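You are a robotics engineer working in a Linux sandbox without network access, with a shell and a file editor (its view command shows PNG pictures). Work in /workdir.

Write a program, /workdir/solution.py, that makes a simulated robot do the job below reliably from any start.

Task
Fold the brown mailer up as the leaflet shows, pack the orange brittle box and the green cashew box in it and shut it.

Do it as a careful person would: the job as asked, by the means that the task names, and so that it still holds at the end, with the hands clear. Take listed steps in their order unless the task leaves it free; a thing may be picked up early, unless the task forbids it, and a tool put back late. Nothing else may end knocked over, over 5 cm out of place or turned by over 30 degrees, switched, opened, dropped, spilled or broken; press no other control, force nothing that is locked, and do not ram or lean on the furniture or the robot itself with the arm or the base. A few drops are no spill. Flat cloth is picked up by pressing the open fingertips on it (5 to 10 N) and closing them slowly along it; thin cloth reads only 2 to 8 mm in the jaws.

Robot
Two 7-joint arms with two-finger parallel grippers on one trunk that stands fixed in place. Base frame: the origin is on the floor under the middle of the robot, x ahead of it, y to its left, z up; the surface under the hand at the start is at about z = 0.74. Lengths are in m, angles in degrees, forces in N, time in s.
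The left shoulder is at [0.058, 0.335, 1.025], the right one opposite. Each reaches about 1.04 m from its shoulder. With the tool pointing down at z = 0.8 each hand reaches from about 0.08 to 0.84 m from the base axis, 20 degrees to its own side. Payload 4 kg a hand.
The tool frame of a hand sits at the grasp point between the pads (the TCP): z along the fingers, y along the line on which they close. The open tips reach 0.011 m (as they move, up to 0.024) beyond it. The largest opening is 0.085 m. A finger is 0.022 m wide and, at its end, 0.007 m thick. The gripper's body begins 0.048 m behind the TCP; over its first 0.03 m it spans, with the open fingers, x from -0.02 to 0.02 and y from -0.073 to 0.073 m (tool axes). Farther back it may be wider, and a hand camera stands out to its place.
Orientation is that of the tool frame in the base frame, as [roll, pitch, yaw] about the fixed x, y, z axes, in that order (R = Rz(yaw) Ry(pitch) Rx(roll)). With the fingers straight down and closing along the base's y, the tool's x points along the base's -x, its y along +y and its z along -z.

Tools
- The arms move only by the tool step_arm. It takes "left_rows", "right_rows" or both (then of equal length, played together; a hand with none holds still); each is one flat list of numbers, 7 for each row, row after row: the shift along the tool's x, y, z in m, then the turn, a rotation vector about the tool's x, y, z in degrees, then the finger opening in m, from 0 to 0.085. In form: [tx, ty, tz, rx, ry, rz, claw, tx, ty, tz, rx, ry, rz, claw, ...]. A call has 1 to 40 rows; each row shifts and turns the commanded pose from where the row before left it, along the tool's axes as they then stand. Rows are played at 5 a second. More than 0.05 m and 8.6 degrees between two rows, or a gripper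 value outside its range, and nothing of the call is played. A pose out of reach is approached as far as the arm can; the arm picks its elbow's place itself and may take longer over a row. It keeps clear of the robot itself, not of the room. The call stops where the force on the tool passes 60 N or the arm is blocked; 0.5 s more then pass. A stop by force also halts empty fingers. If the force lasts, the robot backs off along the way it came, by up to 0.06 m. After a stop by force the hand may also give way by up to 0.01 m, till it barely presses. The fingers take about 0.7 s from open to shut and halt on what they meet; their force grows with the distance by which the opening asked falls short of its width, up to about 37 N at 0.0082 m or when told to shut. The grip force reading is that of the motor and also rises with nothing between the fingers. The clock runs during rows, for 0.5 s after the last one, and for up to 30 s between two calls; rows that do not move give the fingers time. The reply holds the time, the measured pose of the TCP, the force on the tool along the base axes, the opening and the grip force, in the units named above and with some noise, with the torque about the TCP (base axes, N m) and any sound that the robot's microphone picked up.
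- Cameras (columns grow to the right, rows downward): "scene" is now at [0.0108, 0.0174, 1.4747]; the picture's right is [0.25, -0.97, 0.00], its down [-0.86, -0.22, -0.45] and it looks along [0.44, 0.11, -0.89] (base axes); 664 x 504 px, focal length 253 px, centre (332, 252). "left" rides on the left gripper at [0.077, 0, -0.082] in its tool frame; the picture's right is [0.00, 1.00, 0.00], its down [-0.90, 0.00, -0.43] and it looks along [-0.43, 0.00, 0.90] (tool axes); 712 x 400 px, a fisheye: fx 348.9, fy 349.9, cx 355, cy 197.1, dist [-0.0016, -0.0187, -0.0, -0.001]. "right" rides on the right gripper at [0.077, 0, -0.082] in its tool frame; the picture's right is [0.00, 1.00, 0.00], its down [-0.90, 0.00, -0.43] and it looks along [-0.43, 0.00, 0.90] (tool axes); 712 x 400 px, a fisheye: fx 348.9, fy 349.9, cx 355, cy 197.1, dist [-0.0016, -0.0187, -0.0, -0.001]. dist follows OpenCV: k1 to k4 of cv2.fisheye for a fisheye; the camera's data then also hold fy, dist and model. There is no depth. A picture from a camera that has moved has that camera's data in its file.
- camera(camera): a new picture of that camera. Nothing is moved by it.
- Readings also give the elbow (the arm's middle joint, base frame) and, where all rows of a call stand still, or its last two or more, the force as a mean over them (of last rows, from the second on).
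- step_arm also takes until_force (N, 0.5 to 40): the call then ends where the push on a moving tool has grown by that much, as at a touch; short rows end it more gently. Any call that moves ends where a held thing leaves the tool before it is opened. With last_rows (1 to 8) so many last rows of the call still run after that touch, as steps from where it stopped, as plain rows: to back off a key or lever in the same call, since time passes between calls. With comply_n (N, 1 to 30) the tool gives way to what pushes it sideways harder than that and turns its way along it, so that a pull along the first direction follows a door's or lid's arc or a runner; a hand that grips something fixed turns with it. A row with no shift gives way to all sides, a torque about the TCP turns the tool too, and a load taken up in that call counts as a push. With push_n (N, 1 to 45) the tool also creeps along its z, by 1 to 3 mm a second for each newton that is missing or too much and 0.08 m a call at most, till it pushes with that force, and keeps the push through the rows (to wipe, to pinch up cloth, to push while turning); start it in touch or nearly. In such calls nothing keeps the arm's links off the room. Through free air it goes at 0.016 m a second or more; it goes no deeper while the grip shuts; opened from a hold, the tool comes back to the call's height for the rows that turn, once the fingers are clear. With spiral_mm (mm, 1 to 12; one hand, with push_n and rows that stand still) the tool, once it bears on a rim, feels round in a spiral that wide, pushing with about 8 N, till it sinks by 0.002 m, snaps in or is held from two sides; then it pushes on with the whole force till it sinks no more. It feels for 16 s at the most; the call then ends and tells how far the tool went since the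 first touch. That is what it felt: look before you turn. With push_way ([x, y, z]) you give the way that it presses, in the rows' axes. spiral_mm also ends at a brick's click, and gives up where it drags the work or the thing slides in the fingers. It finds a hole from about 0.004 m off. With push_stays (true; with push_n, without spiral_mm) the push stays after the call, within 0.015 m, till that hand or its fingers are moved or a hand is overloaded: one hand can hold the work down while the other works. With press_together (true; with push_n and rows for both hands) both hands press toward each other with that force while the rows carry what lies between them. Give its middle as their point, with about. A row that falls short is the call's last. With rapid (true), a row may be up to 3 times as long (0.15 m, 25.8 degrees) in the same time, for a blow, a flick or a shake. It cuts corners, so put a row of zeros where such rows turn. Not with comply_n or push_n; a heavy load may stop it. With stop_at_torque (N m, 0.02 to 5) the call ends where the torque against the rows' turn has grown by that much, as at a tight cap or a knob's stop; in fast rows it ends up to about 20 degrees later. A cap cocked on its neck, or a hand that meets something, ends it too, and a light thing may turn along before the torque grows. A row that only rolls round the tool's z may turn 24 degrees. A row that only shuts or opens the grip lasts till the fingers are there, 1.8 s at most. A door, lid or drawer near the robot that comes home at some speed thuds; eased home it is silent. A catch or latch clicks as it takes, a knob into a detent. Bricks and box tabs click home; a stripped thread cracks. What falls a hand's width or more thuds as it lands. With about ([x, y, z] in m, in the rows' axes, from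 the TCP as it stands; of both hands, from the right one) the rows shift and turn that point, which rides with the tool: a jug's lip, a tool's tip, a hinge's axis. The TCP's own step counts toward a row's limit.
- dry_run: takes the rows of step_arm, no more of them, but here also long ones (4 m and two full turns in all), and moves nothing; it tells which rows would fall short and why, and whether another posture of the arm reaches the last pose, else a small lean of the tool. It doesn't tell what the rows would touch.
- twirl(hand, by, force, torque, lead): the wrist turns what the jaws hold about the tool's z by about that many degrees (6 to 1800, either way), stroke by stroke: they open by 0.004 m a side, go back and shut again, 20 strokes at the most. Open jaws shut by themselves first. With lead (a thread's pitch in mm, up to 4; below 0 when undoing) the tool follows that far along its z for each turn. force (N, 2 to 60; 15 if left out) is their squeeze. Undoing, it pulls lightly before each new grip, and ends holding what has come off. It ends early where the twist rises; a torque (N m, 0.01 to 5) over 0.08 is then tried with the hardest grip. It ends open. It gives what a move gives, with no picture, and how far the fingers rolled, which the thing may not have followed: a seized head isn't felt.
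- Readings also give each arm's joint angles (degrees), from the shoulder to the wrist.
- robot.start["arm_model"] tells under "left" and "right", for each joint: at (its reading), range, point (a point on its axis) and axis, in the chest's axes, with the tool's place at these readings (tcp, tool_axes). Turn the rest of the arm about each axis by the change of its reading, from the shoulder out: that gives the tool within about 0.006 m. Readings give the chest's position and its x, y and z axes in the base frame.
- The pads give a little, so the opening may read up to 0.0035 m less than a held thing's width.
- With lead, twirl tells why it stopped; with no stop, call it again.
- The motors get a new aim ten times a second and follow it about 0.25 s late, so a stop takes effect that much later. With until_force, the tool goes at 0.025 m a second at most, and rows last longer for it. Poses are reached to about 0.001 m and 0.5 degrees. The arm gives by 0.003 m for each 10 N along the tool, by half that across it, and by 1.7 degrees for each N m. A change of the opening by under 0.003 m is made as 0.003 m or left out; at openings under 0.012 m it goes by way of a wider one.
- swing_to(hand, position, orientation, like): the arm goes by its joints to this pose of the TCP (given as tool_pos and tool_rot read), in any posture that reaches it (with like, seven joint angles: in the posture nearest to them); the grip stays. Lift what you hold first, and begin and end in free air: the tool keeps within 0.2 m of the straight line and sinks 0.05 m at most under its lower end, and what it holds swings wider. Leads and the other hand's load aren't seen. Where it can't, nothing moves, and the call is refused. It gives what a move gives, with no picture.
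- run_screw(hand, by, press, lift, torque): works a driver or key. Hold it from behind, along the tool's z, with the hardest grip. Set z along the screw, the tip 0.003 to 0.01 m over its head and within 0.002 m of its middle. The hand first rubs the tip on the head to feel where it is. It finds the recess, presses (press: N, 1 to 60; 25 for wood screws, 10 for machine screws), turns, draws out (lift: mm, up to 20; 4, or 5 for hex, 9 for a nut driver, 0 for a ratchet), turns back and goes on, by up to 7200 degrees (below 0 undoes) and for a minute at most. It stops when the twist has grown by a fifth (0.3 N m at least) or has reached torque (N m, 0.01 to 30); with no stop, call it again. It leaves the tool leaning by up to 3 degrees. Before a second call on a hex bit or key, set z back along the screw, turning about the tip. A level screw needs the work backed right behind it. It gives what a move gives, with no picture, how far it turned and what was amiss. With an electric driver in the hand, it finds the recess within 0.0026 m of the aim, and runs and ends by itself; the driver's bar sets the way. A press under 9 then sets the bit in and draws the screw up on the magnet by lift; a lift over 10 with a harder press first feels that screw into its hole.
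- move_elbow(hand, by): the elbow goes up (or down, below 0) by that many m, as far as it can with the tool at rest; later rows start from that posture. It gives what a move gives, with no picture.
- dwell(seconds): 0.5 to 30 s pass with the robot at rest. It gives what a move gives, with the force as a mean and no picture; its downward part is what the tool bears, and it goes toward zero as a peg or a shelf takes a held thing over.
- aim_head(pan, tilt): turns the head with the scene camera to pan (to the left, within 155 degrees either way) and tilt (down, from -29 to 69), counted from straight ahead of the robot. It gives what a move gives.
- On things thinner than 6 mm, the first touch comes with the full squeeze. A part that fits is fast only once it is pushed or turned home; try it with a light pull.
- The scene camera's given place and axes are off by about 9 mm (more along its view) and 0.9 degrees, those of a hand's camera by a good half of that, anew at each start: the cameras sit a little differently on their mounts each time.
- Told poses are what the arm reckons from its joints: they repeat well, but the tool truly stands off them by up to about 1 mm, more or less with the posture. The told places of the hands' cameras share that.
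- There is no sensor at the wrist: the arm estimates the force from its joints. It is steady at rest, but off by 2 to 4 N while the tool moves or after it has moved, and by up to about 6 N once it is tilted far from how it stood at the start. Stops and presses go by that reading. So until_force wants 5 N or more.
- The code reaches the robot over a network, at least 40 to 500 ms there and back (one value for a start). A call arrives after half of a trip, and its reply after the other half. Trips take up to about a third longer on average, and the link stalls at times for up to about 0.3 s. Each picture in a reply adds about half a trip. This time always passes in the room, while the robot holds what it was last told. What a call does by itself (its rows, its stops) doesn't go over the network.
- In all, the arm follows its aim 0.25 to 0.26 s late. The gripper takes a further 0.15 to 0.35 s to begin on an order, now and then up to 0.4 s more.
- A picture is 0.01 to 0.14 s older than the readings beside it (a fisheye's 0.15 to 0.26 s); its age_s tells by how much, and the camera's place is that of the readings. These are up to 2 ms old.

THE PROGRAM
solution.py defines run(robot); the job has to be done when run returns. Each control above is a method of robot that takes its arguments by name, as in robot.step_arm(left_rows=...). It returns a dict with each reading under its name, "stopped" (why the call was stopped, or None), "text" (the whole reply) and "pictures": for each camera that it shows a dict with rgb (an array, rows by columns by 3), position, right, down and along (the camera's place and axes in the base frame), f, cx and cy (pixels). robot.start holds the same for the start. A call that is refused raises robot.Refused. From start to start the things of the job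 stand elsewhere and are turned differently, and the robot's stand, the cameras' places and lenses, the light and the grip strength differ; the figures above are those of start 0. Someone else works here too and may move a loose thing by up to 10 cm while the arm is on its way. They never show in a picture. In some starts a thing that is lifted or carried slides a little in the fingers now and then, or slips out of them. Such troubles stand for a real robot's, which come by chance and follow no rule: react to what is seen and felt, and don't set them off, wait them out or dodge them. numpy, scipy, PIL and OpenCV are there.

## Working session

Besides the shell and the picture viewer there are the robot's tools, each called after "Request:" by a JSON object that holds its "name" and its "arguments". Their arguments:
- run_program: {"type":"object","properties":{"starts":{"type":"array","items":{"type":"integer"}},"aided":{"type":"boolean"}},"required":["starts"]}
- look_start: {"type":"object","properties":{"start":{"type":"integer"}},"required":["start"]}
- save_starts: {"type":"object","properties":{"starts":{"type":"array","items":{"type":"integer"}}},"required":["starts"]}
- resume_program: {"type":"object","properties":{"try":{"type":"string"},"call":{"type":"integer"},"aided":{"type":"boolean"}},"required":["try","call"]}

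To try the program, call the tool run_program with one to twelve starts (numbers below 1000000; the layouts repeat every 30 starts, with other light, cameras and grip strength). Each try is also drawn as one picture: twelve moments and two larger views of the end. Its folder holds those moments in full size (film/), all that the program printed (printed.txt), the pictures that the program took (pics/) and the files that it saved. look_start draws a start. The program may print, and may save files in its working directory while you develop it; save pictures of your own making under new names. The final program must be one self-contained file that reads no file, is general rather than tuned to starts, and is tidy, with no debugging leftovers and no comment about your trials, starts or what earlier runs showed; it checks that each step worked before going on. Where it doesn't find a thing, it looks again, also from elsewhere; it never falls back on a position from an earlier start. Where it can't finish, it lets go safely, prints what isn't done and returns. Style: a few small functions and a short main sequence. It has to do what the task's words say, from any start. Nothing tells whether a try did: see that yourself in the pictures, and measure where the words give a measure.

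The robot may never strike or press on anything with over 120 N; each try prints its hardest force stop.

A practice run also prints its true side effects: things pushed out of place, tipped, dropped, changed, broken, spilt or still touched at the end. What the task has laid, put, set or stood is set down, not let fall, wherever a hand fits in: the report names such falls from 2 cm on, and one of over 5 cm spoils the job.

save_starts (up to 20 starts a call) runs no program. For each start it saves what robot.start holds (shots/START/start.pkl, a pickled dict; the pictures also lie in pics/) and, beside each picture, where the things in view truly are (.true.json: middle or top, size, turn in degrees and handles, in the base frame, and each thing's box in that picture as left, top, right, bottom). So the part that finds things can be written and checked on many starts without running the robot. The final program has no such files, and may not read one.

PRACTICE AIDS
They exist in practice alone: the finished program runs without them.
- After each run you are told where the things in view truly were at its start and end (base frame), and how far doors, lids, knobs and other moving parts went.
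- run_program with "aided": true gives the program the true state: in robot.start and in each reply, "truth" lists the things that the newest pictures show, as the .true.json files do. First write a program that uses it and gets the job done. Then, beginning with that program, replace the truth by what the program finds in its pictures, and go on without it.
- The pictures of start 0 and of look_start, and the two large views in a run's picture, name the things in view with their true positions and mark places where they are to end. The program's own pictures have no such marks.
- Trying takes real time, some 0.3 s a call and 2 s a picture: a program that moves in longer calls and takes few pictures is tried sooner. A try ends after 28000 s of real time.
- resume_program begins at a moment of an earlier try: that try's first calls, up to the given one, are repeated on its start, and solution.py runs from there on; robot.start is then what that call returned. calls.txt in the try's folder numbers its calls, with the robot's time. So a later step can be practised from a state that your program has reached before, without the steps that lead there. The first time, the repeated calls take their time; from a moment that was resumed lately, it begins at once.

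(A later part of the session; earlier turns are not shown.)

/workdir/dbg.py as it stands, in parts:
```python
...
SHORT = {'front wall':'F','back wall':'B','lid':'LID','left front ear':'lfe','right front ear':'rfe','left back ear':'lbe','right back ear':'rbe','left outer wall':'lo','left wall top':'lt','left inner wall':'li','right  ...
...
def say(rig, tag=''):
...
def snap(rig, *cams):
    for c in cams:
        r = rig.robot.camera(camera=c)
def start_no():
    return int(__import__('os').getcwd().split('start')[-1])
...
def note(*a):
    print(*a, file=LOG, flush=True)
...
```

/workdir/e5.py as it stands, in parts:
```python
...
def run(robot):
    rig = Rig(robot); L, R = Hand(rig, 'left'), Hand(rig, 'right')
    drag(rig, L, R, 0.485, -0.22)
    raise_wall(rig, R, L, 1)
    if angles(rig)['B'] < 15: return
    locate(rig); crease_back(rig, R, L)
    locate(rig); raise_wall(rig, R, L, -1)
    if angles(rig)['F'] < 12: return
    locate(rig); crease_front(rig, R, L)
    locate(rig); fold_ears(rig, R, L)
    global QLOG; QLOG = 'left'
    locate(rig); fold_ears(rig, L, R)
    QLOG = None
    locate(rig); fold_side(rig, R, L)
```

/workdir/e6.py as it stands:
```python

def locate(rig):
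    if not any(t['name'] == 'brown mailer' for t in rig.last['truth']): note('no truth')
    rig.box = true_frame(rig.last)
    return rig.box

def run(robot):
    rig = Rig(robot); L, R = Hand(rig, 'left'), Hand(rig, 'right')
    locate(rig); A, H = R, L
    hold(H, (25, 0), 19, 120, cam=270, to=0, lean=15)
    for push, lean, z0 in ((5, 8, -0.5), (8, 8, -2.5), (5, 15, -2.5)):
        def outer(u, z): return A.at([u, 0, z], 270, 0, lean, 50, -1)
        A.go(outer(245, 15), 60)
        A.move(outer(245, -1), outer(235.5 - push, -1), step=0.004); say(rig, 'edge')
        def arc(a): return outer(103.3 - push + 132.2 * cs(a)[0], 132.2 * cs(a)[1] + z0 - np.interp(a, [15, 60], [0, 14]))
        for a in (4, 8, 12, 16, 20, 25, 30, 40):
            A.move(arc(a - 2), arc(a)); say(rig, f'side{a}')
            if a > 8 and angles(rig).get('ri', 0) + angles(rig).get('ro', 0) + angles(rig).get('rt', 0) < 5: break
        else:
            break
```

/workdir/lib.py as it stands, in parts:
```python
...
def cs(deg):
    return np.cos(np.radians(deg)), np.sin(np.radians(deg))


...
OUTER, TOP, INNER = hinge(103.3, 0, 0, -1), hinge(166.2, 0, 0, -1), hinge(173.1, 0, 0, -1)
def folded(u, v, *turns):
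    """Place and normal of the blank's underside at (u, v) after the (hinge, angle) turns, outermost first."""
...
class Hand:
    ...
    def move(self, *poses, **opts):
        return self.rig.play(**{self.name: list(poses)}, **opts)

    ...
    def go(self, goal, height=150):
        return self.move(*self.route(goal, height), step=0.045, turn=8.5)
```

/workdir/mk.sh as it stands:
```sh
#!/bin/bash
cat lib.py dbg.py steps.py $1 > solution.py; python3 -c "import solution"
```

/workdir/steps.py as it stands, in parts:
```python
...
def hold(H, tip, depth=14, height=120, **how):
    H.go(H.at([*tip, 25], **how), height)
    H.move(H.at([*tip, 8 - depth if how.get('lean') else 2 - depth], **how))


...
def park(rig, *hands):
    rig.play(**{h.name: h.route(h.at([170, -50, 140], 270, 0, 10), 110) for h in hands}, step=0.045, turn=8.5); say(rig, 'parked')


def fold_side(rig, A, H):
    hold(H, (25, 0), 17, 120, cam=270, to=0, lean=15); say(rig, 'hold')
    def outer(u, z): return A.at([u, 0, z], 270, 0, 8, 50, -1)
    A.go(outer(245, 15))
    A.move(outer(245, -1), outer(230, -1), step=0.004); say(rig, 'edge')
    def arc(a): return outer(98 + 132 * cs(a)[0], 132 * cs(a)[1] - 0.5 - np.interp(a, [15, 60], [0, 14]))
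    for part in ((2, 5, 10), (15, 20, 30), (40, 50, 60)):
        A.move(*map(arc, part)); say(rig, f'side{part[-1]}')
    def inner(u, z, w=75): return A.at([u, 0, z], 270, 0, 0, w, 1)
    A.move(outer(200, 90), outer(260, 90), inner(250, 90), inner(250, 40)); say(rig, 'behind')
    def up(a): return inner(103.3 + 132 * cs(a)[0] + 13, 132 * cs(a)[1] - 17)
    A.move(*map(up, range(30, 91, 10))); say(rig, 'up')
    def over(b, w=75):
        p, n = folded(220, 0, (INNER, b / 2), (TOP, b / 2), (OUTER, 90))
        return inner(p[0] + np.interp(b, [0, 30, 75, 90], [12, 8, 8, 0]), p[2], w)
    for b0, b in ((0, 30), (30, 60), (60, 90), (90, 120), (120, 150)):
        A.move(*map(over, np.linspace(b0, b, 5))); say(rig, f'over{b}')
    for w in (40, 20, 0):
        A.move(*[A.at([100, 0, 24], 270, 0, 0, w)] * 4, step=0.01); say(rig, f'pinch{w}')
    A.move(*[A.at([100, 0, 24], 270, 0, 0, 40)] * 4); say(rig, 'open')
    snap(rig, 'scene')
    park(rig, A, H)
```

```bash
cd /workdir && ./lg 1 200 | sed 's/L-[^R]*R/R/'
```

```text
[edge] R210,1,4 w51 f5,0,5 | M1,-0,1 y0 B=71 F=75 lbe=87 lfe=90 rbe=88 rfe=89
[side4] R209,0,12 w51 f7,2,-1 | M1,-0,1 y0 ri=2 rt=2
[side8] R208,0,21 w51 f5,2,0 | M1,-0,1 y0 ri=5 ro=3 rt=5
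[side12] R206,0,30 w51 f6,2,-0 | M1,-0,1 y0 ri=7 ro=5 rt=7
[side16] R203,0,38 w51 f4,2,-1 | M1,-0,1 y0 ri=9 ro=7 rt=9
[side20] R200,-0,46 w51 f4,2,1 | M1,-0,1 y0 ri=10 ro=9 rt=11
[side25] R196,-0,55 w51 f4,0,-0 | M1,-0,1 y0 ri=12 ro=12 rt=12
[side30] R190,-0,64 w51 f4,1,-0 | M1,-0,1 y0 ri=14 rt=17
[side40] R174,-1,79 w50 f-1,-0,-1 | M2,-0,1 y0 ri=-2 ro=0 rt=1
[edge] R209,1,4 w51 f10,1,4 | M2,-0,1 y0
[side4] R209,1,9 w51 f9,1,-1 | M2,-0,1 y0 ri=1 rt=4
[side8] R208,1,19 w51 f9,2,1 | M2,-0,1 y0 ri=6 rt=8
[side12] R205,1,28 w51 f6,1,-1 | M2,-0,1 y0 ri=9 rt=12
[side16] R202,1,37 w51 f5,2,0 | M2,-0,1 y0 ri=12 rt=16
[side20] R199,1,44 w51 f5,2,1 | M2,-0,1 y0 ro=3 rt=17
[side25] R193,1,53 w51 f5,1,1 | M2,-0,1 y0 ri=15 rt=23
[side30] R187,0,62 w51 f4,1,0 | M2,-0,1 y0 ro=7 rt=28
[side40] R171,0,77 w50 f0,0,-1 | M2,-0,1 y0 ri=-2 ro=0 rt=7
```

```bash
cd /workdir && python3 - <<'E'
s=open('steps.py').read()
s=s[:s.index("def fold_side")]
s+='''def fold_side(rig, A, H):
    hold(H, (25, 0), 22, 120, cam=270, to=0, lean=15); say(rig, 'hold')
    def outer(u, z): return A.at([u, 0, z], 270, 0, 8, 50, -1)
    A.go(outer(245, 15))
    A.move(outer(245, -1), outer(228, -1), step=0.004); say(rig, 'edge')
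    def arc(a):
        r = np.interp(a, [0, 20], [65.5, 62])
        return outer(162.5 + r * cs(a)[0], r * cs(a)[1] - 0.5)
    for part in ((5, 10, 20), (30, 40), (50, 58)):
        A.move(*map(arc, part)); say(rig, f'side{part[-1]}')
    def at(a, b, w=0):
        p, n = folded(218, 0, (INNER, b / 2), (TOP, b / 2), (OUTER, a))
        lean = np.interp(a, [30, 85], [30, 0])
        out = np.array([cs(lean)[0], 0, -cs(lean)[1]])
        return A.at(p + 4.5 * (n * abs(n @ out) + out), 270, 0, lean, w, 1)
    A.move(outer(225, 55), outer(270, 55), A.at([255, 0, 40], 270, 0, 30), A.at([255, 0, 8], 270, 0, 30)); say(rig, 'behind')
    for part in ((0, 10, 20), (30, 40, 50), (60, 70, 80, 90)):
        A.move(*[at(a, 25) for a in part]); say(rig, f'up{part[-1]}')
    A.move(*[at(90, 25, w) for w in (15, 30, 45, 60, 75, 75, 75)]); say(rig, 'fork')
    for b0, b in ((25, 60), (60, 90), (90, 120), (120, 150)):
        A.move(*[at(90, x, 75) for x in np.linspace(b0, b, 5)]); say(rig, f'over{b}')
    for w in (40, 20, 0):
        A.move(*[A.at([100, 0, 24], 270, 0, 0, w)] * 4, step=0.01); say(rig, f'pinch{w}')
    A.move(*[A.at([100, 0, 24], 270, 0, 0, 40)] * 4); say(rig, 'open')
    snap(rig, 'scene')
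'''
open('steps.py','w').write(s)
s=open('e6.py').read()
s=s[:s.index("    locate(rig); A, H")]+"    locate(rig); fold_side(rig, R, L)\n"
open('e6.py','w').write(s)
s=open('dbg.py').read()
s=s.replace("    for c in cams:\n        r = rig.robot.camera(camera=c)","    for c in cams:\n        r = rig.robot.camera(camera=c)\n        note('  all:', ' '.join(f\"{SHORT.get(t['name'][13:])}={t['now']:.0f}\" for t in r.get('truth') or [] if 'now' in t))")
open('dbg.py','w').write(s)
E
./mk.sh e6.py
```

```text
(no output)
```

Request:
{"name": "resume_program", "arguments": {"try": "runs/031_start2", "call": 85, "aided": true}}

```text
start 2: the program ran to its end; ended at 265 s after 17 calls; force stops 1, the hardest at 60 N; side effects: order box is still touched; order box right side is still touched; order box right inner is still touched; picture: runs/033_start2/film.png
truly, at the start (base frame, m): brown mailer middle [0.482, -0.13, 0.741], turned -85.0 degrees; orange brittle box middle [0.53, 0.176, 0.749], turned -7.0 degrees; brown mailer inside top [0.486, -0.13, 0.743], turned -85.0 degrees; green cashew box middle [0.421, 0.306, 0.75], turned -1.0 degrees; brown mailer right outer wall middle [0.494, -0.264, 0.741], turned to 0.0 degrees (shut 90.0, open 0.0); brown mailer right wall top middle [0.497, -0.299, 0.741], turned to 0.0 degrees (shut 90.0, open 0.0); brown mailer right front ear middle [0.402, -0.265, 0.741], turned to -0.0 degrees (shut 90.0, open 0.0); brown mailer right back ear middle [0.585, -0.248, 0.741], turned to 0.0 degrees (shut 90.0, open 0.0); brown mailer right inner wall middle [0.5, -0.333, 0.741], turned to 0.0 degrees (shut 90.0, open 0.0); brown mailer front wall middle [0.389, -0.139, 0.741], turned to 0.0 degrees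 (shut 90.0, open 0.0); brown mailer back wall middle [0.574, -0.121, 0.741], turned to -0.0 degrees (shut 90.0, open 0.0); leaflet middle [0.728, 0.278, 0.873], turned -92.0 degrees; brown mailer right lid wing middle [0.677, -0.228, 0.741], turned to 0.0 degrees (shut 90.0, open 0.0); brown mailer left inner wall middle [0.463, 0.073, 0.741], turned to 0.0 degrees (shut 90.0, open 0.0); brown mailer lid middle [0.665, -0.113, 0.741], turned to -0.0 degrees (shut 90.0, open 0.0); brown mailer left wall top middle [0.466, 0.039, 0.741], turned to 0.0 degrees (shut 90.0, open 0.0)
truly, at the end (base frame, m): brown mailer middle [0.497, -0.226, 0.741], turned -87.0 degrees; orange brittle box middle [0.53, 0.176, 0.749], turned -7.0 degrees; brown mailer inside top [0.501, -0.225, 0.743], turned -87.0 degrees; green cashew box middle [0.421, 0.306, 0.75], turned -1.0 degrees; brown mailer right inner wall middle [0.501, -0.301, 0.794], turned to 108.2 degrees (shut 90.0, open 0.0); brown mailer right wall top middle [0.502, -0.328, 0.808], turned to 15.3 degrees (shut 90.0, open 0.0); brown mailer right outer wall middle [0.502, -0.329, 0.773], turned to 89.7 degrees (shut 90.0, open 0.0); brown mailer right front ear middle [0.459, -0.328, 0.778], turned to 89.8 degrees (shut 90.0, open 0.0); brown mailer right back ear middle [0.547, -0.323, 0.779], turned to 89.7 degrees (shut 90.0, open 0.0); brown mailer front wall middle [0.427, -0.229, 0.772], turned to 74.9 degrees (shut 90.0, open 0.0); brown mailer back wall middle [0.568, -0.222, 0.772], turned to 71.4 degrees (shut 90.0, open 0.0); brown mailer left front ear middle [0.449, -0.128, 0.778], turned to 89.5 degrees (shut 90.0, open 0.0); brown mailer left back ear middle [0.536, -0.122, 0.779], turned to 86.7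 degrees (shut 90.0, open 0.0); brown mailer left outer wall middle [0.49, -0.091, 0.742], turned to 0.8 degrees (shut 90.0, open 0.0); brown mailer right lid wing middle [0.603, -0.335, 0.859], turned to 1.2 degrees (shut 90.0, open 0.0); brown mailer left wall top middle [0.488, -0.056, 0.742], turned to 0.2 degrees (shut 90.0, open 0.0)
truly, parts that move: brown mailer right outer wall turns from 90 (shut) to 0 (open) degrees: 0 at the start, -0.1 to 89.7 on the way, 89.7 at the end; brown mailer right wall top turns from 90 (shut) to 0 (open) degrees: 0 at the start, 0 to 15.3 on the way, 15.3 at the end; brown mailer right front ear turns from 90 (shut) to 0 (open) degrees: -0 at the start, -0 to 89.9 on the way, 89.8 at the end; brown mailer right back ear turns from 90 (shut) to 0 (open) degrees: 0 at the start, 0 to 89.7 on the way, 89.7 at the end; brown mailer right inner wall turns from 90 (shut) to 0 (open) degrees: 0 at the start, 0 to 108.4 on the way, 108.2 at the end; brown mailer front wall turns from 90 (shut) to 0 (open) degrees: 0 at the start, 0 to 74.9 on the way, 74.9 at the end; brown mailer back wall turns from 90 (shut) to 0 (open) degrees: -0 at the start, -0 to 71.4 on the way, 71.4 at the end; brown mailer right lid wing turns from 90 (shut) to 0 (open) degrees: 0 at the start, 0 to 1.2 on the way, 1.2 at the end
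```

```bash
cd /workdir && ./lg 1 200
```

```text
[hold] L-23,1,3 f-7,-2,25 R170,-52,140 f-1,0,-1 | M2,1,1 y0 B=70 F=75 lbe=87 lfe=90 rbe=88 rfe=89
[edge] L-23,1,3 f-7,-3,26 R210,0,4 w51 f11,0,3 | M2,1,1 y0
[side20] L-23,1,3 f-7,-3,26 R206,0,26 w52 f13,2,3 | M2,1,1 y0 ri=11 rt=10
[side40] L-23,1,3 f-7,-2,26 R193,0,46 w52 f12,0,7 | M2,1,1 y0 ri=32 rt=12
[side58] L-23,1,3 f-7,-2,26 R174,0,59 w51 f5,0,7 | M2,1,1 y0 ri=59 rt=8
[behind] L-22,1,3 f-7,-2,26 R255,-1,7 f-1,0,-2 | M2,1,1 y0 ri=26 rt=1
[up20] L-22,1,3 f-7,-2,26 R208,-0,51 f-0,1,-2 | M2,1,1 y0 ri=41 ro=13 rt=7
[up50] L-22,1,3 f-6,-2,25 R169,-0,96 f1,1,-0 | M3,1,1 y0 ri=51 ro=32 rt=10
[up90] L-22,1,3 f-6,-2,26 R92,-0,114 f-0,1,1 | M3,1,1 y0 ro=71
[fork] L-22,1,3 f-6,-2,26 R130,-0,113 w75 f0,0,-0 | M3,1,1 y0 ri=46 ro=76 rt=8
[over60] L-22,1,3 f-5,-2,26 R105,-0,95 w76 f-1,1,1 | M3,1,1 y0 ri=58 ro=85 rt=12
[over90] L-22,1,3 f-5,-2,26 R95,-1,70 w76 f-2,2,2 | M3,1,1 y0 ri=82 ro=89
[over120] L-22,1,4 f-5,-2,25 R98,-0,48 w76 f-2,1,3 | M3,1,1 y0 ri=106
[over150] L-22,1,4 f-4,-1,24 R102,0,42 w80 f-12,-3,24 | M3,1,1 y0 ri=108 rt=15
[pinch40] L-21,2,4 f-1,2,5 R88,1,43 w45 f2,-1,4 STOP row 4 (left hand): the force on the tool passed its limit at 60 N (the readings are from after the stop); the commanded pose is now the measured on
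```

```bash
cd /workdir
python3 - <<'E'
s=open('steps.py').read()
s=s[:s.index("def fold_side")]
s+='''def lift_side(rig, A, H):
    hold(H, (25, 0), 20, 120, cam=270, to=0, lean=15); say(rig, 'hold')
    def outer(u, z): return A.at([u, 0, z], 270, 0, 8, 50, -1)
    A.go(outer(245, 15))
    A.move(outer(245, -1), outer(230, -1), step=0.004); say(rig, 'edge')
    def arc(a):
        r = np.interp(a, [25, 45], [66, 63])
        return outer(164 + r * cs(a)[0], r * cs(a)[1] - 0.5)
    for part in ((5, 10, 20), (25, 30), (40,), (50, 55)):
        A.move(*map(arc, part)); say(rig, f'side{part[-1]}')
    A.move(outer(225, 55), outer(270, 55), A.at([255, 0, 40], 270, 0, 30), A.at([255, 0, 8], 270, 0, 30)); say(rig, 'behind')
    for part in ((0, 10, 20), (30, 40, 50), (60, 70, 80, 90)):
        A.move(*[side_pose(A, a, 25) for a in part]); say(rig, f'up{part[-1]}')
    A.move(*[side_pose(A, a, 25) for a in (70, 50, 35)]); say(rig, 'back')


def side_pose(A, a, b, w=0):
    top = min(b - 10, 90)
    p, n = folded(218, 0, (INNER, b - top), (TOP, top), (OUTER, a))
    lean = np.interp(a, [30, 85], [30, 0])
    out = np.array([cs(lean)[0], 0, -cs(lean)[1]])
    return A.at(p + 4.5 * (n * abs(n @ out) + out), 270, 0, lean, w, 1)


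def hold_ears(rig, H):
    H.go(H.at([100, 0, 80], w=30), 110)
    H.move(H.at([100, 0, 21], w=30), *[H.at([100, 0, 21])] * 4); say(rig, 'ears pinched')
    H.move(H.at([100, 0, 10]), step=0.004); say(rig, 'ears down')
    H.move(H.at([100, 0, -4]), step=0.004); say(rig, 'ears down')


def roll_side(rig, A):
    A.move(*[side_pose(A, a, 30) for a in (50, 60, 70, 80, 90)]); say(rig, 'up')
    A.move(*[side_pose(A, 90, 30, w) for w in (15, 30, 45, 60, 75, 75, 75)]); say(rig, 'fork')
    for b0, b in ((30, 60), (60, 90), (90, 120), (120, 150)):
        A.move(*[side_pose(A, 90, x, 75) for x in np.linspace(b0, b, 5)]); say(rig, f'over{b}')
    for w in (40, 20, 0):
        A.move(*[A.at([100, 0, 24], 270, 0, 0, w)] * 4, step=0.01); say(rig, f'pinch{w}')
    A.move(*[A.at([100, 0, 24], 270, 0, 0, 40)] * 4); say(rig, 'open')
'''
open('steps.py','w').write(s)
s=open('e6.py').read()
s=s[:s.index("    locate(rig); fold_side")]+"""    locate(rig); lift_side(rig, R, L)
    L.move(L.at([25, 0, 60], 270, 0, 15)); locate(rig)
    hold_ears(rig, L); roll_side(rig, R)
    L.move(*[L.at([100, 0, 4], w=30)] * 4); say(rig, 'free')
    park(rig, L, R); snap(rig, 'scene')
"""
open('e6.py','w').write(s)
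E
./mk.sh e6.py
```

```text
(no output)
```

Request:
{"name": "resume_program", "arguments": {"try": "runs/031_start2", "call": 85, "aided": true}}

```text
start 2: the program ran to its end; ended at 285 s after 31 calls; force stops 0; side effects: order box right side is still touched; order box right inner is still touched; order box front is still touched; picture: runs/034_start2/film.png
truly, at the start (base frame, m): brown mailer middle [0.482, -0.13, 0.741], turned -85.0 degrees; orange brittle box middle [0.53, 0.176, 0.749], turned -7.0 degrees; brown mailer inside top [0.486, -0.13, 0.743], turned -85.0 degrees; green cashew box middle [0.421, 0.306, 0.75], turned -1.0 degrees; brown mailer right outer wall middle [0.494, -0.264, 0.741], turned to 0.0 degrees (shut 90.0, open 0.0); brown mailer right wall top middle [0.497, -0.299, 0.741], turned to 0.0 degrees (shut 90.0, open 0.0); brown mailer right front ear middle [0.402, -0.265, 0.741], turned to -0.0 degrees (shut 90.0, open 0.0); brown mailer right back ear middle [0.585, -0.248, 0.741], turned to 0.0 degrees (shut 90.0, open 0.0); brown mailer right inner wall middle [0.5, -0.333, 0.741], turned to 0.0 degrees (shut 90.0, open 0.0); brown mailer front wall middle [0.389, -0.139, 0.741], turned to 0.0 degrees (shut 90.0, open 0.0); brown mailer back wall middle [0.574, -0.121, 0.741], turned to -0.0 degrees (shut 90.0, open 0.0); leaflet middle [0.728, 0.278, 0.873], turned -92.0 degrees; brown mailer right lid wing middle [0.677, -0.228, 0.741], turned to 0.0 degrees (shut 90.0, open 0.0); brown mailer left inner wall middle [0.463, 0.073, 0.741], turned to 0.0 degrees (shut 90.0, open 0.0); brown mailer lid middle [0.665, -0.113, 0.741], turned to -0.0 degrees (shut 90.0, open 0.0); brown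 mailer left wall top middle [0.466, 0.039, 0.741], turned to 0.0 degrees (shut 90.0, open 0.0)
truly, at the end (base frame, m): brown mailer middle [0.397, -0.312, 0.846], turned -78.0 degrees; orange brittle box middle [0.53, 0.176, 0.749], turned -7.0 degrees; brown mailer inside top [0.4, -0.311, 0.843], turned -78.0 degrees; green cashew box middle [0.421, 0.306, 0.75], turned -1.0 degrees; brown mailer right front ear middle [0.429, -0.403, 0.906], turned to 89.5 degrees (shut 90.0, open 0.0); brown mailer right wall top middle [0.474, -0.397, 0.884], turned to 30.9 degrees (shut 90.0, open 0.0); brown mailer right inner wall middle [0.45, -0.385, 0.872], turned to 118.4 degrees (shut 90.0, open 0.0); brown mailer right outer wall middle [0.445, -0.406, 0.869], turned to 89.7 degrees (shut 90.0, open 0.0); brown mailer right back ear middle [0.466, -0.401, 0.834], turned to 89.5 degrees (shut 90.0, open 0.0); brown mailer front wall middle [0.392, -0.307, 0.92], turned to 78.7 degrees (shut 90.0, open 0.0); brown mailer left inner wall middle [0.358, -0.112, 0.832], turned to 1.2 degrees (shut 90.0, open 0.0); brown mailer right lid wing middle [0.565, -0.396, 0.833], turned to 1.1 degrees (shut 90.0, open 0.0); brown mailer left wall top middle [0.363, -0.146, 0.834], turned to 1.3 degrees (shut 90.0, open 0.0); brown mailer back wall middle [0.455, -0.303, 0.8], turned to 78.5 degrees (shut 90.0, open 0.0); brown mailer left outer wall middle [0.37, -0.18, 0.836], turned to 0.6 degrees (shut 90.0, open 0.0); brown mailer left front ear middle [0.387, -0.204, 0.89], turned to 82.7 degrees (shut 90.0, open 0.0)
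truly, parts that move: brown mailer right outer wall turns from 90 (shut) to 0 (open) degrees: 0 at the start, -0.1 to 92.5 on the way, 89.7 at the end; brown mailer right wall top turns from 90 (shut) to 0 (open) degrees: 0 at the start, 0 to 36.1 on the way, 30.9 at the end; brown mailer right front ear turns from 90 (shut) to 0 (open) degrees: -0 at the start, -0 to 104.8 on the way, 89.5 at the end; brown mailer right back ear turns from 90 (shut) to 0 (open) degrees: 0 at the start, 0 to 98.8 on the way, 89.5 at the end; brown mailer right inner wall turns from 90 (shut) to 0 (open) degrees: 0 at the start, 0 to 119.2 on the way, 118.4 at the end; brown mailer front wall turns from 90 (shut) to 0 (open) degrees: 0 at the start, 0 to 83 on the way, 78.7 at the end; brown mailer back wall turns from 90 (shut) to 0 (open) degrees: -0 at the start, -0 to 78.5 on the way, 78.5 at the end; brown mailer right lid wing turns from 90 (shut) to 0 (open) degrees: 0 at the start, 0 to 1.2 on the way, 1.1 at the end
```

```bash
cd /workdir && ./lg 1 200
```

```text
[hold] L-23,0,3 f-5,-2,24 R170,-52,140 f-0,0,-1 | M1,-0,1 y0 B=71 F=75 lbe=87 lfe=90 rbe=88 rfe=89
[edge] L-23,0,3 f-6,-1,25 R210,1,4 w51 f6,0,3 | M1,-0,1 y0
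[side20] L-23,1,3 f-5,-1,24 R206,1,25 w51 f6,2,0 | M1,-0,1 y0 ri=9 rt=9
[side30] L-23,1,3 f-5,-1,24 R201,1,36 w51 f7,2,0 | M1,-0,1 y0 ri=15 rt=15
[side40] L-23,1,3 f-5,-1,24 R194,1,46 w51 f8,1,4 | M1,-0,1 y0 ri=25 rt=17
[side55] L-23,1,3 f-5,-1,24 R180,0,58 w51 f6,2,6 | M1,-0,1 y0 ri=45 rt=14
[behind] L-23,1,3 f-5,-1,25 R255,-0,7 f-1,-0,-2 | M2,-0,1 y0 ri=18 rt=2
[up20] L-23,1,3 f-5,-1,24 R208,-0,52 f0,0,-1 | M1,-0,1 y0 ri=32 ro=15 rt=10
[up50] L-23,1,3 f-5,-2,25 R168,-1,96 f-0,2,-2 | M1,1,1 y0 ro=42
[up90] L-23,1,3 f-5,-2,24 R93,-1,113 f1,-1,0 | M1,1,1 y0 ro=81
[back] L-23,1,3 f-5,-2,25 R192,-0,76 f-2,1,-1 | M1,1,1 y0 ri=19 ro=38 rt=4
[ears pinched] L-100,-0,21 w3 f-0,1,2 R190,0,75 f-2,1,-1 | M-1,0,1 y0 lfe=91
[ears down] L-98,0,20 w3 f-1,-1,14 R190,-0,75 f-2,1,-1 | M-1,0,1 y0 F=76 lbe=89 lfe=93
[ears down] L-89,-0,17 w4 f5,-1,29 R190,-0,75 f-2,1,-1 | M-1,0,3 y0 tilt1 B=74 F=79 lbe=97 lfe=102
[up] L-88,-0,16 w4 f7,-0,27 R88,-1,111 f-0,-1,-1 | M-1,0,4 y0 tilt1 lfe=104 lo=2 ri=26 ro=88 rt=7
[fork] L-88,0,16 w4 f7,-0,28 R126,-1,111 w76 f-0,1,1 | M-1,0,3 y0 tilt1 lbe=99
[over60] L-89,0,15 w4 f7,-1,27 R104,-1,93 w76 f1,0,1 | M-2,0,2 y-1 rbe=95 rfe=99 ri=42 ro=92 rt=16
[over90] L-89,0,15 w4 f6,-1,27 R94,-1,67 w76 f-1,-0,2 | M-2,-1,2 y-1 rbe=99 rfe=105 ri=73 rt=21
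[over120] L-89,0,15 w4 f6,-1,27 R98,-0,44 w76 f-1,-0,2 | M-2,-1,2 y-1 rbe=92 rfe=92 ri=106 rt=20
[over150] L-89,0,15 w4 f9,-0,25 R104,1,36 w78 f-12,-1,15 | M-2,0,1 y-1 rbe=89 rfe=90 ri=113 ro=90 rt=22
[pinch40] L-88,-0,15 w4 f10,1,24 R88,0,34 w44 f-17,-3,20 | M-2,0,1 y-1 B=76 F=81 lfe=106 rt=28
[pinch20] L-87,-0,14 w4 f12,2,23 R87,1,32 w32 f-20,-3,16 | M-2,0,1 y-1 lbe=100 ri=115 rt=30
[pinch0] L-86,-1,13 w4 f14,2,20 R88,1,31 w30 f-19,-2,14 | M-2,0,1 y-1 rt=34
[open] L-86,-1,13 w4 f16,3,20 R93,1,31 w41 f-10,-2,16 | M-2,0,1 y-1 B=78 F=83 lfe=107 ri=111 rt=36
[free] L-100,-1,4 w30 f1,1,2 R99,0,23 w40 f-2,2,1 | M14,-1,1 y-1 F=81 lbe=84 lfe=83 lo=-0 rt=33
[parked] L-170,-50,139 f1,2,2 R170,-51,139 w25 f-2,1,-1 | M86,-103,106 y10 tilt63 F=79 ri=119 rt=29
  all: rfe=90 rt=30 ri=119 ro=90 rbe=90 F=79 li=1 rw=1 lt=1 B=78 lo=1 lfe=83
```

```bash
cd /workdir && ls && cat lib.py
```

```text
c.py
c2.py
cam.py
chk.py
dbg.py
e1.py
e2.py
e3.py
e4.py
e5.py
e6.py
flt
geo.py
kin.py
lg
lib.py
m.png
m2.png
mk.sh
pics
room.py
runs
shots
solution.py
start0
steps.py
tab.py
v1.py
import re

import numpy as np
from scipy.spatial.transform import Rotation as Rot

TABLE = 0.740
DOWN = np.diag([-1.0, 1.0, -1.0])


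def rot(axis, deg):
    return Rot.from_euler(axis, deg, degrees=True).as_matrix()


def reach(w):
    """How far the fingertips stand beyond the TCP at opening w."""
    return 0.011 + np.sqrt(0.0575 ** 2 - (w / 2 - 0.0057) ** 2) - 0.044


class Rig:
    def __init__(self, robot):
        self.robot = robot
        self.last = robot.start
        self.aim = {}
        for h in ('left', 'right'):
            self.sync(h)
            self.aim[h] = self.aim[h][:2] + (float(np.clip(self.last[h + '_width'], 0, 0.085)),)

    def measured(self, h):
        r = self.last
        return np.array(r[h + '_tool_pos']), rot('xyz', r[h + '_tool_rot'])

    def sync(self, h):
        self.aim[h] = self.measured(h) + (self.aim[h][2] if h in self.aim else 0,)

    def resume(self, h, poses):
        """After a stop, take up the commanded pose where the robot has left it."""
        why = self.last['stopped']
        row = re.search(r'row (\d+)', why)
        k = min(int(row.group(1)), len(poses) - 1) if row else len(poses) - 1
        (a, Ra, _), (b, Rb, w) = poses[k - 1], poses[k]
        p, R = self.measured(h)
        if "row's line" in why:
            t = (p - a) @ (b - a) / max((b - a) @ (b - a), 1e-12)
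            p, R = a + t * (b - a), Ra @ Rot.from_rotvec(np.clip(t, 0, 1) * Rot.from_matrix(Ra.T @ Rb).as_rotvec()).as_matrix()
        self.aim[h] = (p, R, w)

    def play(self, left=None, right=None, step=0.03, turn=8.0, **opts):
        paths = {h: p for h, p in (('left', left), ('right', right)) if p}
        count = max(len(p) for p in paths.values())
        poses = {h: [] for h in paths}
        at = {h: self.aim[h] for h in paths}
        for i in range(count):
            to = {h: p[min(i, len(p) - 1)] for h, p in paths.items()}
            rv = {h: Rot.from_matrix(at[h][1].T @ to[h][1]).as_rotvec() for h in paths}
            n = max(1, *(int(np.ceil(max(np.linalg.norm(to[h][0] - at[h][0]) / step,
                                         np.degrees(np.linalg.norm(rv[h])) / turn) - 1e-6)) for h in paths))
            for h in paths:
                for t in np.arange(1, n + 1) / n:
                    poses[h].append((at[h][0] + t * (to[h][0] - at[h][0]),
                                     at[h][1] @ Rot.from_rotvec(t * rv[h]).as_matrix(),
                                     at[h][2] + t * (to[h][2] - at[h][2])))
            at = to
        for i in range(0, len(next(iter(poses.values()))), 40):
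            rows = {}
            before = dict(self.aim)
            for h in paths:
                rows[h + '_rows'] = []
                for p, R, w in poses[h][i:i + 40]:
                    p0, R0, _ = self.aim[h]
                    rows[h + '_rows'] += [float(x) for x in (*R0.T @ (p - p0), *Rot.from_matrix(R0.T @ R).as_rotvec(degrees=True), np.clip(w, 0, 0.085))]
                    self.aim[h] = (p, R, w)
            self.last = self.robot.step_arm(**rows, **opts)
            if self.last['stopped']:
                for h in self.aim:
                    self.resume(h, [before[h]] + poses.get(h, [before[h]])[i if h in paths else 0:][:40])
                break
            for h in paths:
                if any(key.startswith(h + ' hand out of reach') for key in self.last):
                    self.sync(h)
        return self.last


class Frame:
    """The mailer's frame: u to the right, v toward the lid, z up from the table, in mm."""

    def __init__(self, x, y, yaw):
        self.o = np.array([x, y, TABLE])
        self.yaw = yaw
        self.R = rot('z', yaw)

    def point(self, p):
        return self.o + self.R @ (np.array(p, float) / 1000)

    def pose(self, tip, R, w=0.0, side=0):
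        R = self.R @ R
        return self.point(tip) - R @ [0, side * w / 2, reach(w)], R, w

    def tip(self, p, R, w=0.0, side=0):
        return 1000 * self.R.T @ (p + R @ [0, side * w / 2, reach(w)] - self.o)


def tool(cam, lean_to=0, lean=0):
    """Fingers down with the camera toward bearing `cam`; the wrist leans by `lean` toward bearing `lean_to`."""
    return rot('z', lean_to) @ rot('y', lean) @ rot('z', cam - lean_to + 180) @ DOWN


def cs(deg):
    return np.cos(np.radians(deg)), np.sin(np.radians(deg))


def hinge(u, v, du, dv):
    return np.array([u, v, 1.35]), np.array([du, dv, 0.0])


WALL = {1: hinge(0, 61.5, 1, 0), -1: hinge(0, -61.5, -1, 0)}
LID, FLAP = hinge(0, 124.5, 1, 0), hinge(0, 244, 1, 0)
EAR, WING = hinge(100, 0, 0, -1), hinge(91.8, 0, 0, -1)
OUTER, TOP, INNER = hinge(103.3, 0, 0, -1), hinge(166.2, 0, 0, -1), hinge(173.1, 0, 0, -1)


def folded(u, v, *turns):
    """Place and normal of the blank's underside at (u, v) after the (hinge, angle) turns, outermost first."""
    p, n = np.array([u, v, 0.0]), np.array([0, 0, -1.0])
    for (point, axis), angle in turns:
        R = Rot.from_rotvec(axis * angle, degrees=True)
        p, n = point + R.apply(p - point), R.apply(n)
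    return p, n


class Hand:
    """One hand. Places and bearings are given as for the right hand; the left hand mirrors them."""

    def __init__(self, rig, name):
        self.rig, self.name = rig, name
        self.s = 1 if name == 'right' else -1

    def at(self, tip, cam=270, to=0, lean=0, w=0, side=0, spin=0):
        if self.s < 0:
            cam, to = 180 - cam, 180 - to
        return self.rig.box.pose([self.s * tip[0], tip[1], tip[2]], rot('x', spin) @ tool(cam, to, lean), w / 1000, self.s * side)

    def touch(self, spot, cam=270, to=0, lean=0, gap=0):
        """The pose in which the shut fingertips touch the card at `spot`, a place and a normal."""
        p, n = spot
        return self.at(p + n * (gap + np.abs(n @ tool(cam, to, lean)) @ [11, 7, 0]), cam, to, lean)

    def move(self, *poses, **opts):
        return self.rig.play(**{self.name: list(poses)}, **opts)

    def bearing(self, R):
        """The camera's bearing, counted without a jump over the wrist's range of roll."""
        R = self.rig.box.R.T @ R
        x = Rot.align_vectors([[0, 0, -1]], [R[:, 2]])[0].apply(R[:, 0])
        return (np.degrees(np.arctan2(x[1], self.s * x[0])) + 45) % 360 - 45

    def route(self, goal, height):
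        """Up to `height` (mm), across, and down to `goal`."""
        p, R, w = self.rig.aim[self.name]
        z = TABLE + height / 1000
        a, b = np.r_[p[:2], max(p[2], z)], np.r_[goal[0][:2], max(goal[0][2], z)]
        way = [(a, R, w)]
        c0, c1 = self.bearing(R), self.bearing(goal[1])
        if abs(c1 - c0) > 120:
            way += [(a + t * (b - a), self.at([0, 0, 0], c0 + t * (c1 - c0))[1], goal[2]) for t in (1 / 3, 2 / 3)]
        return way + [(b, goal[1], goal[2]), goal]

    def go(self, goal, height=150):
        return self.move(*self.route(goal, height), step=0.045, turn=8.5)
```

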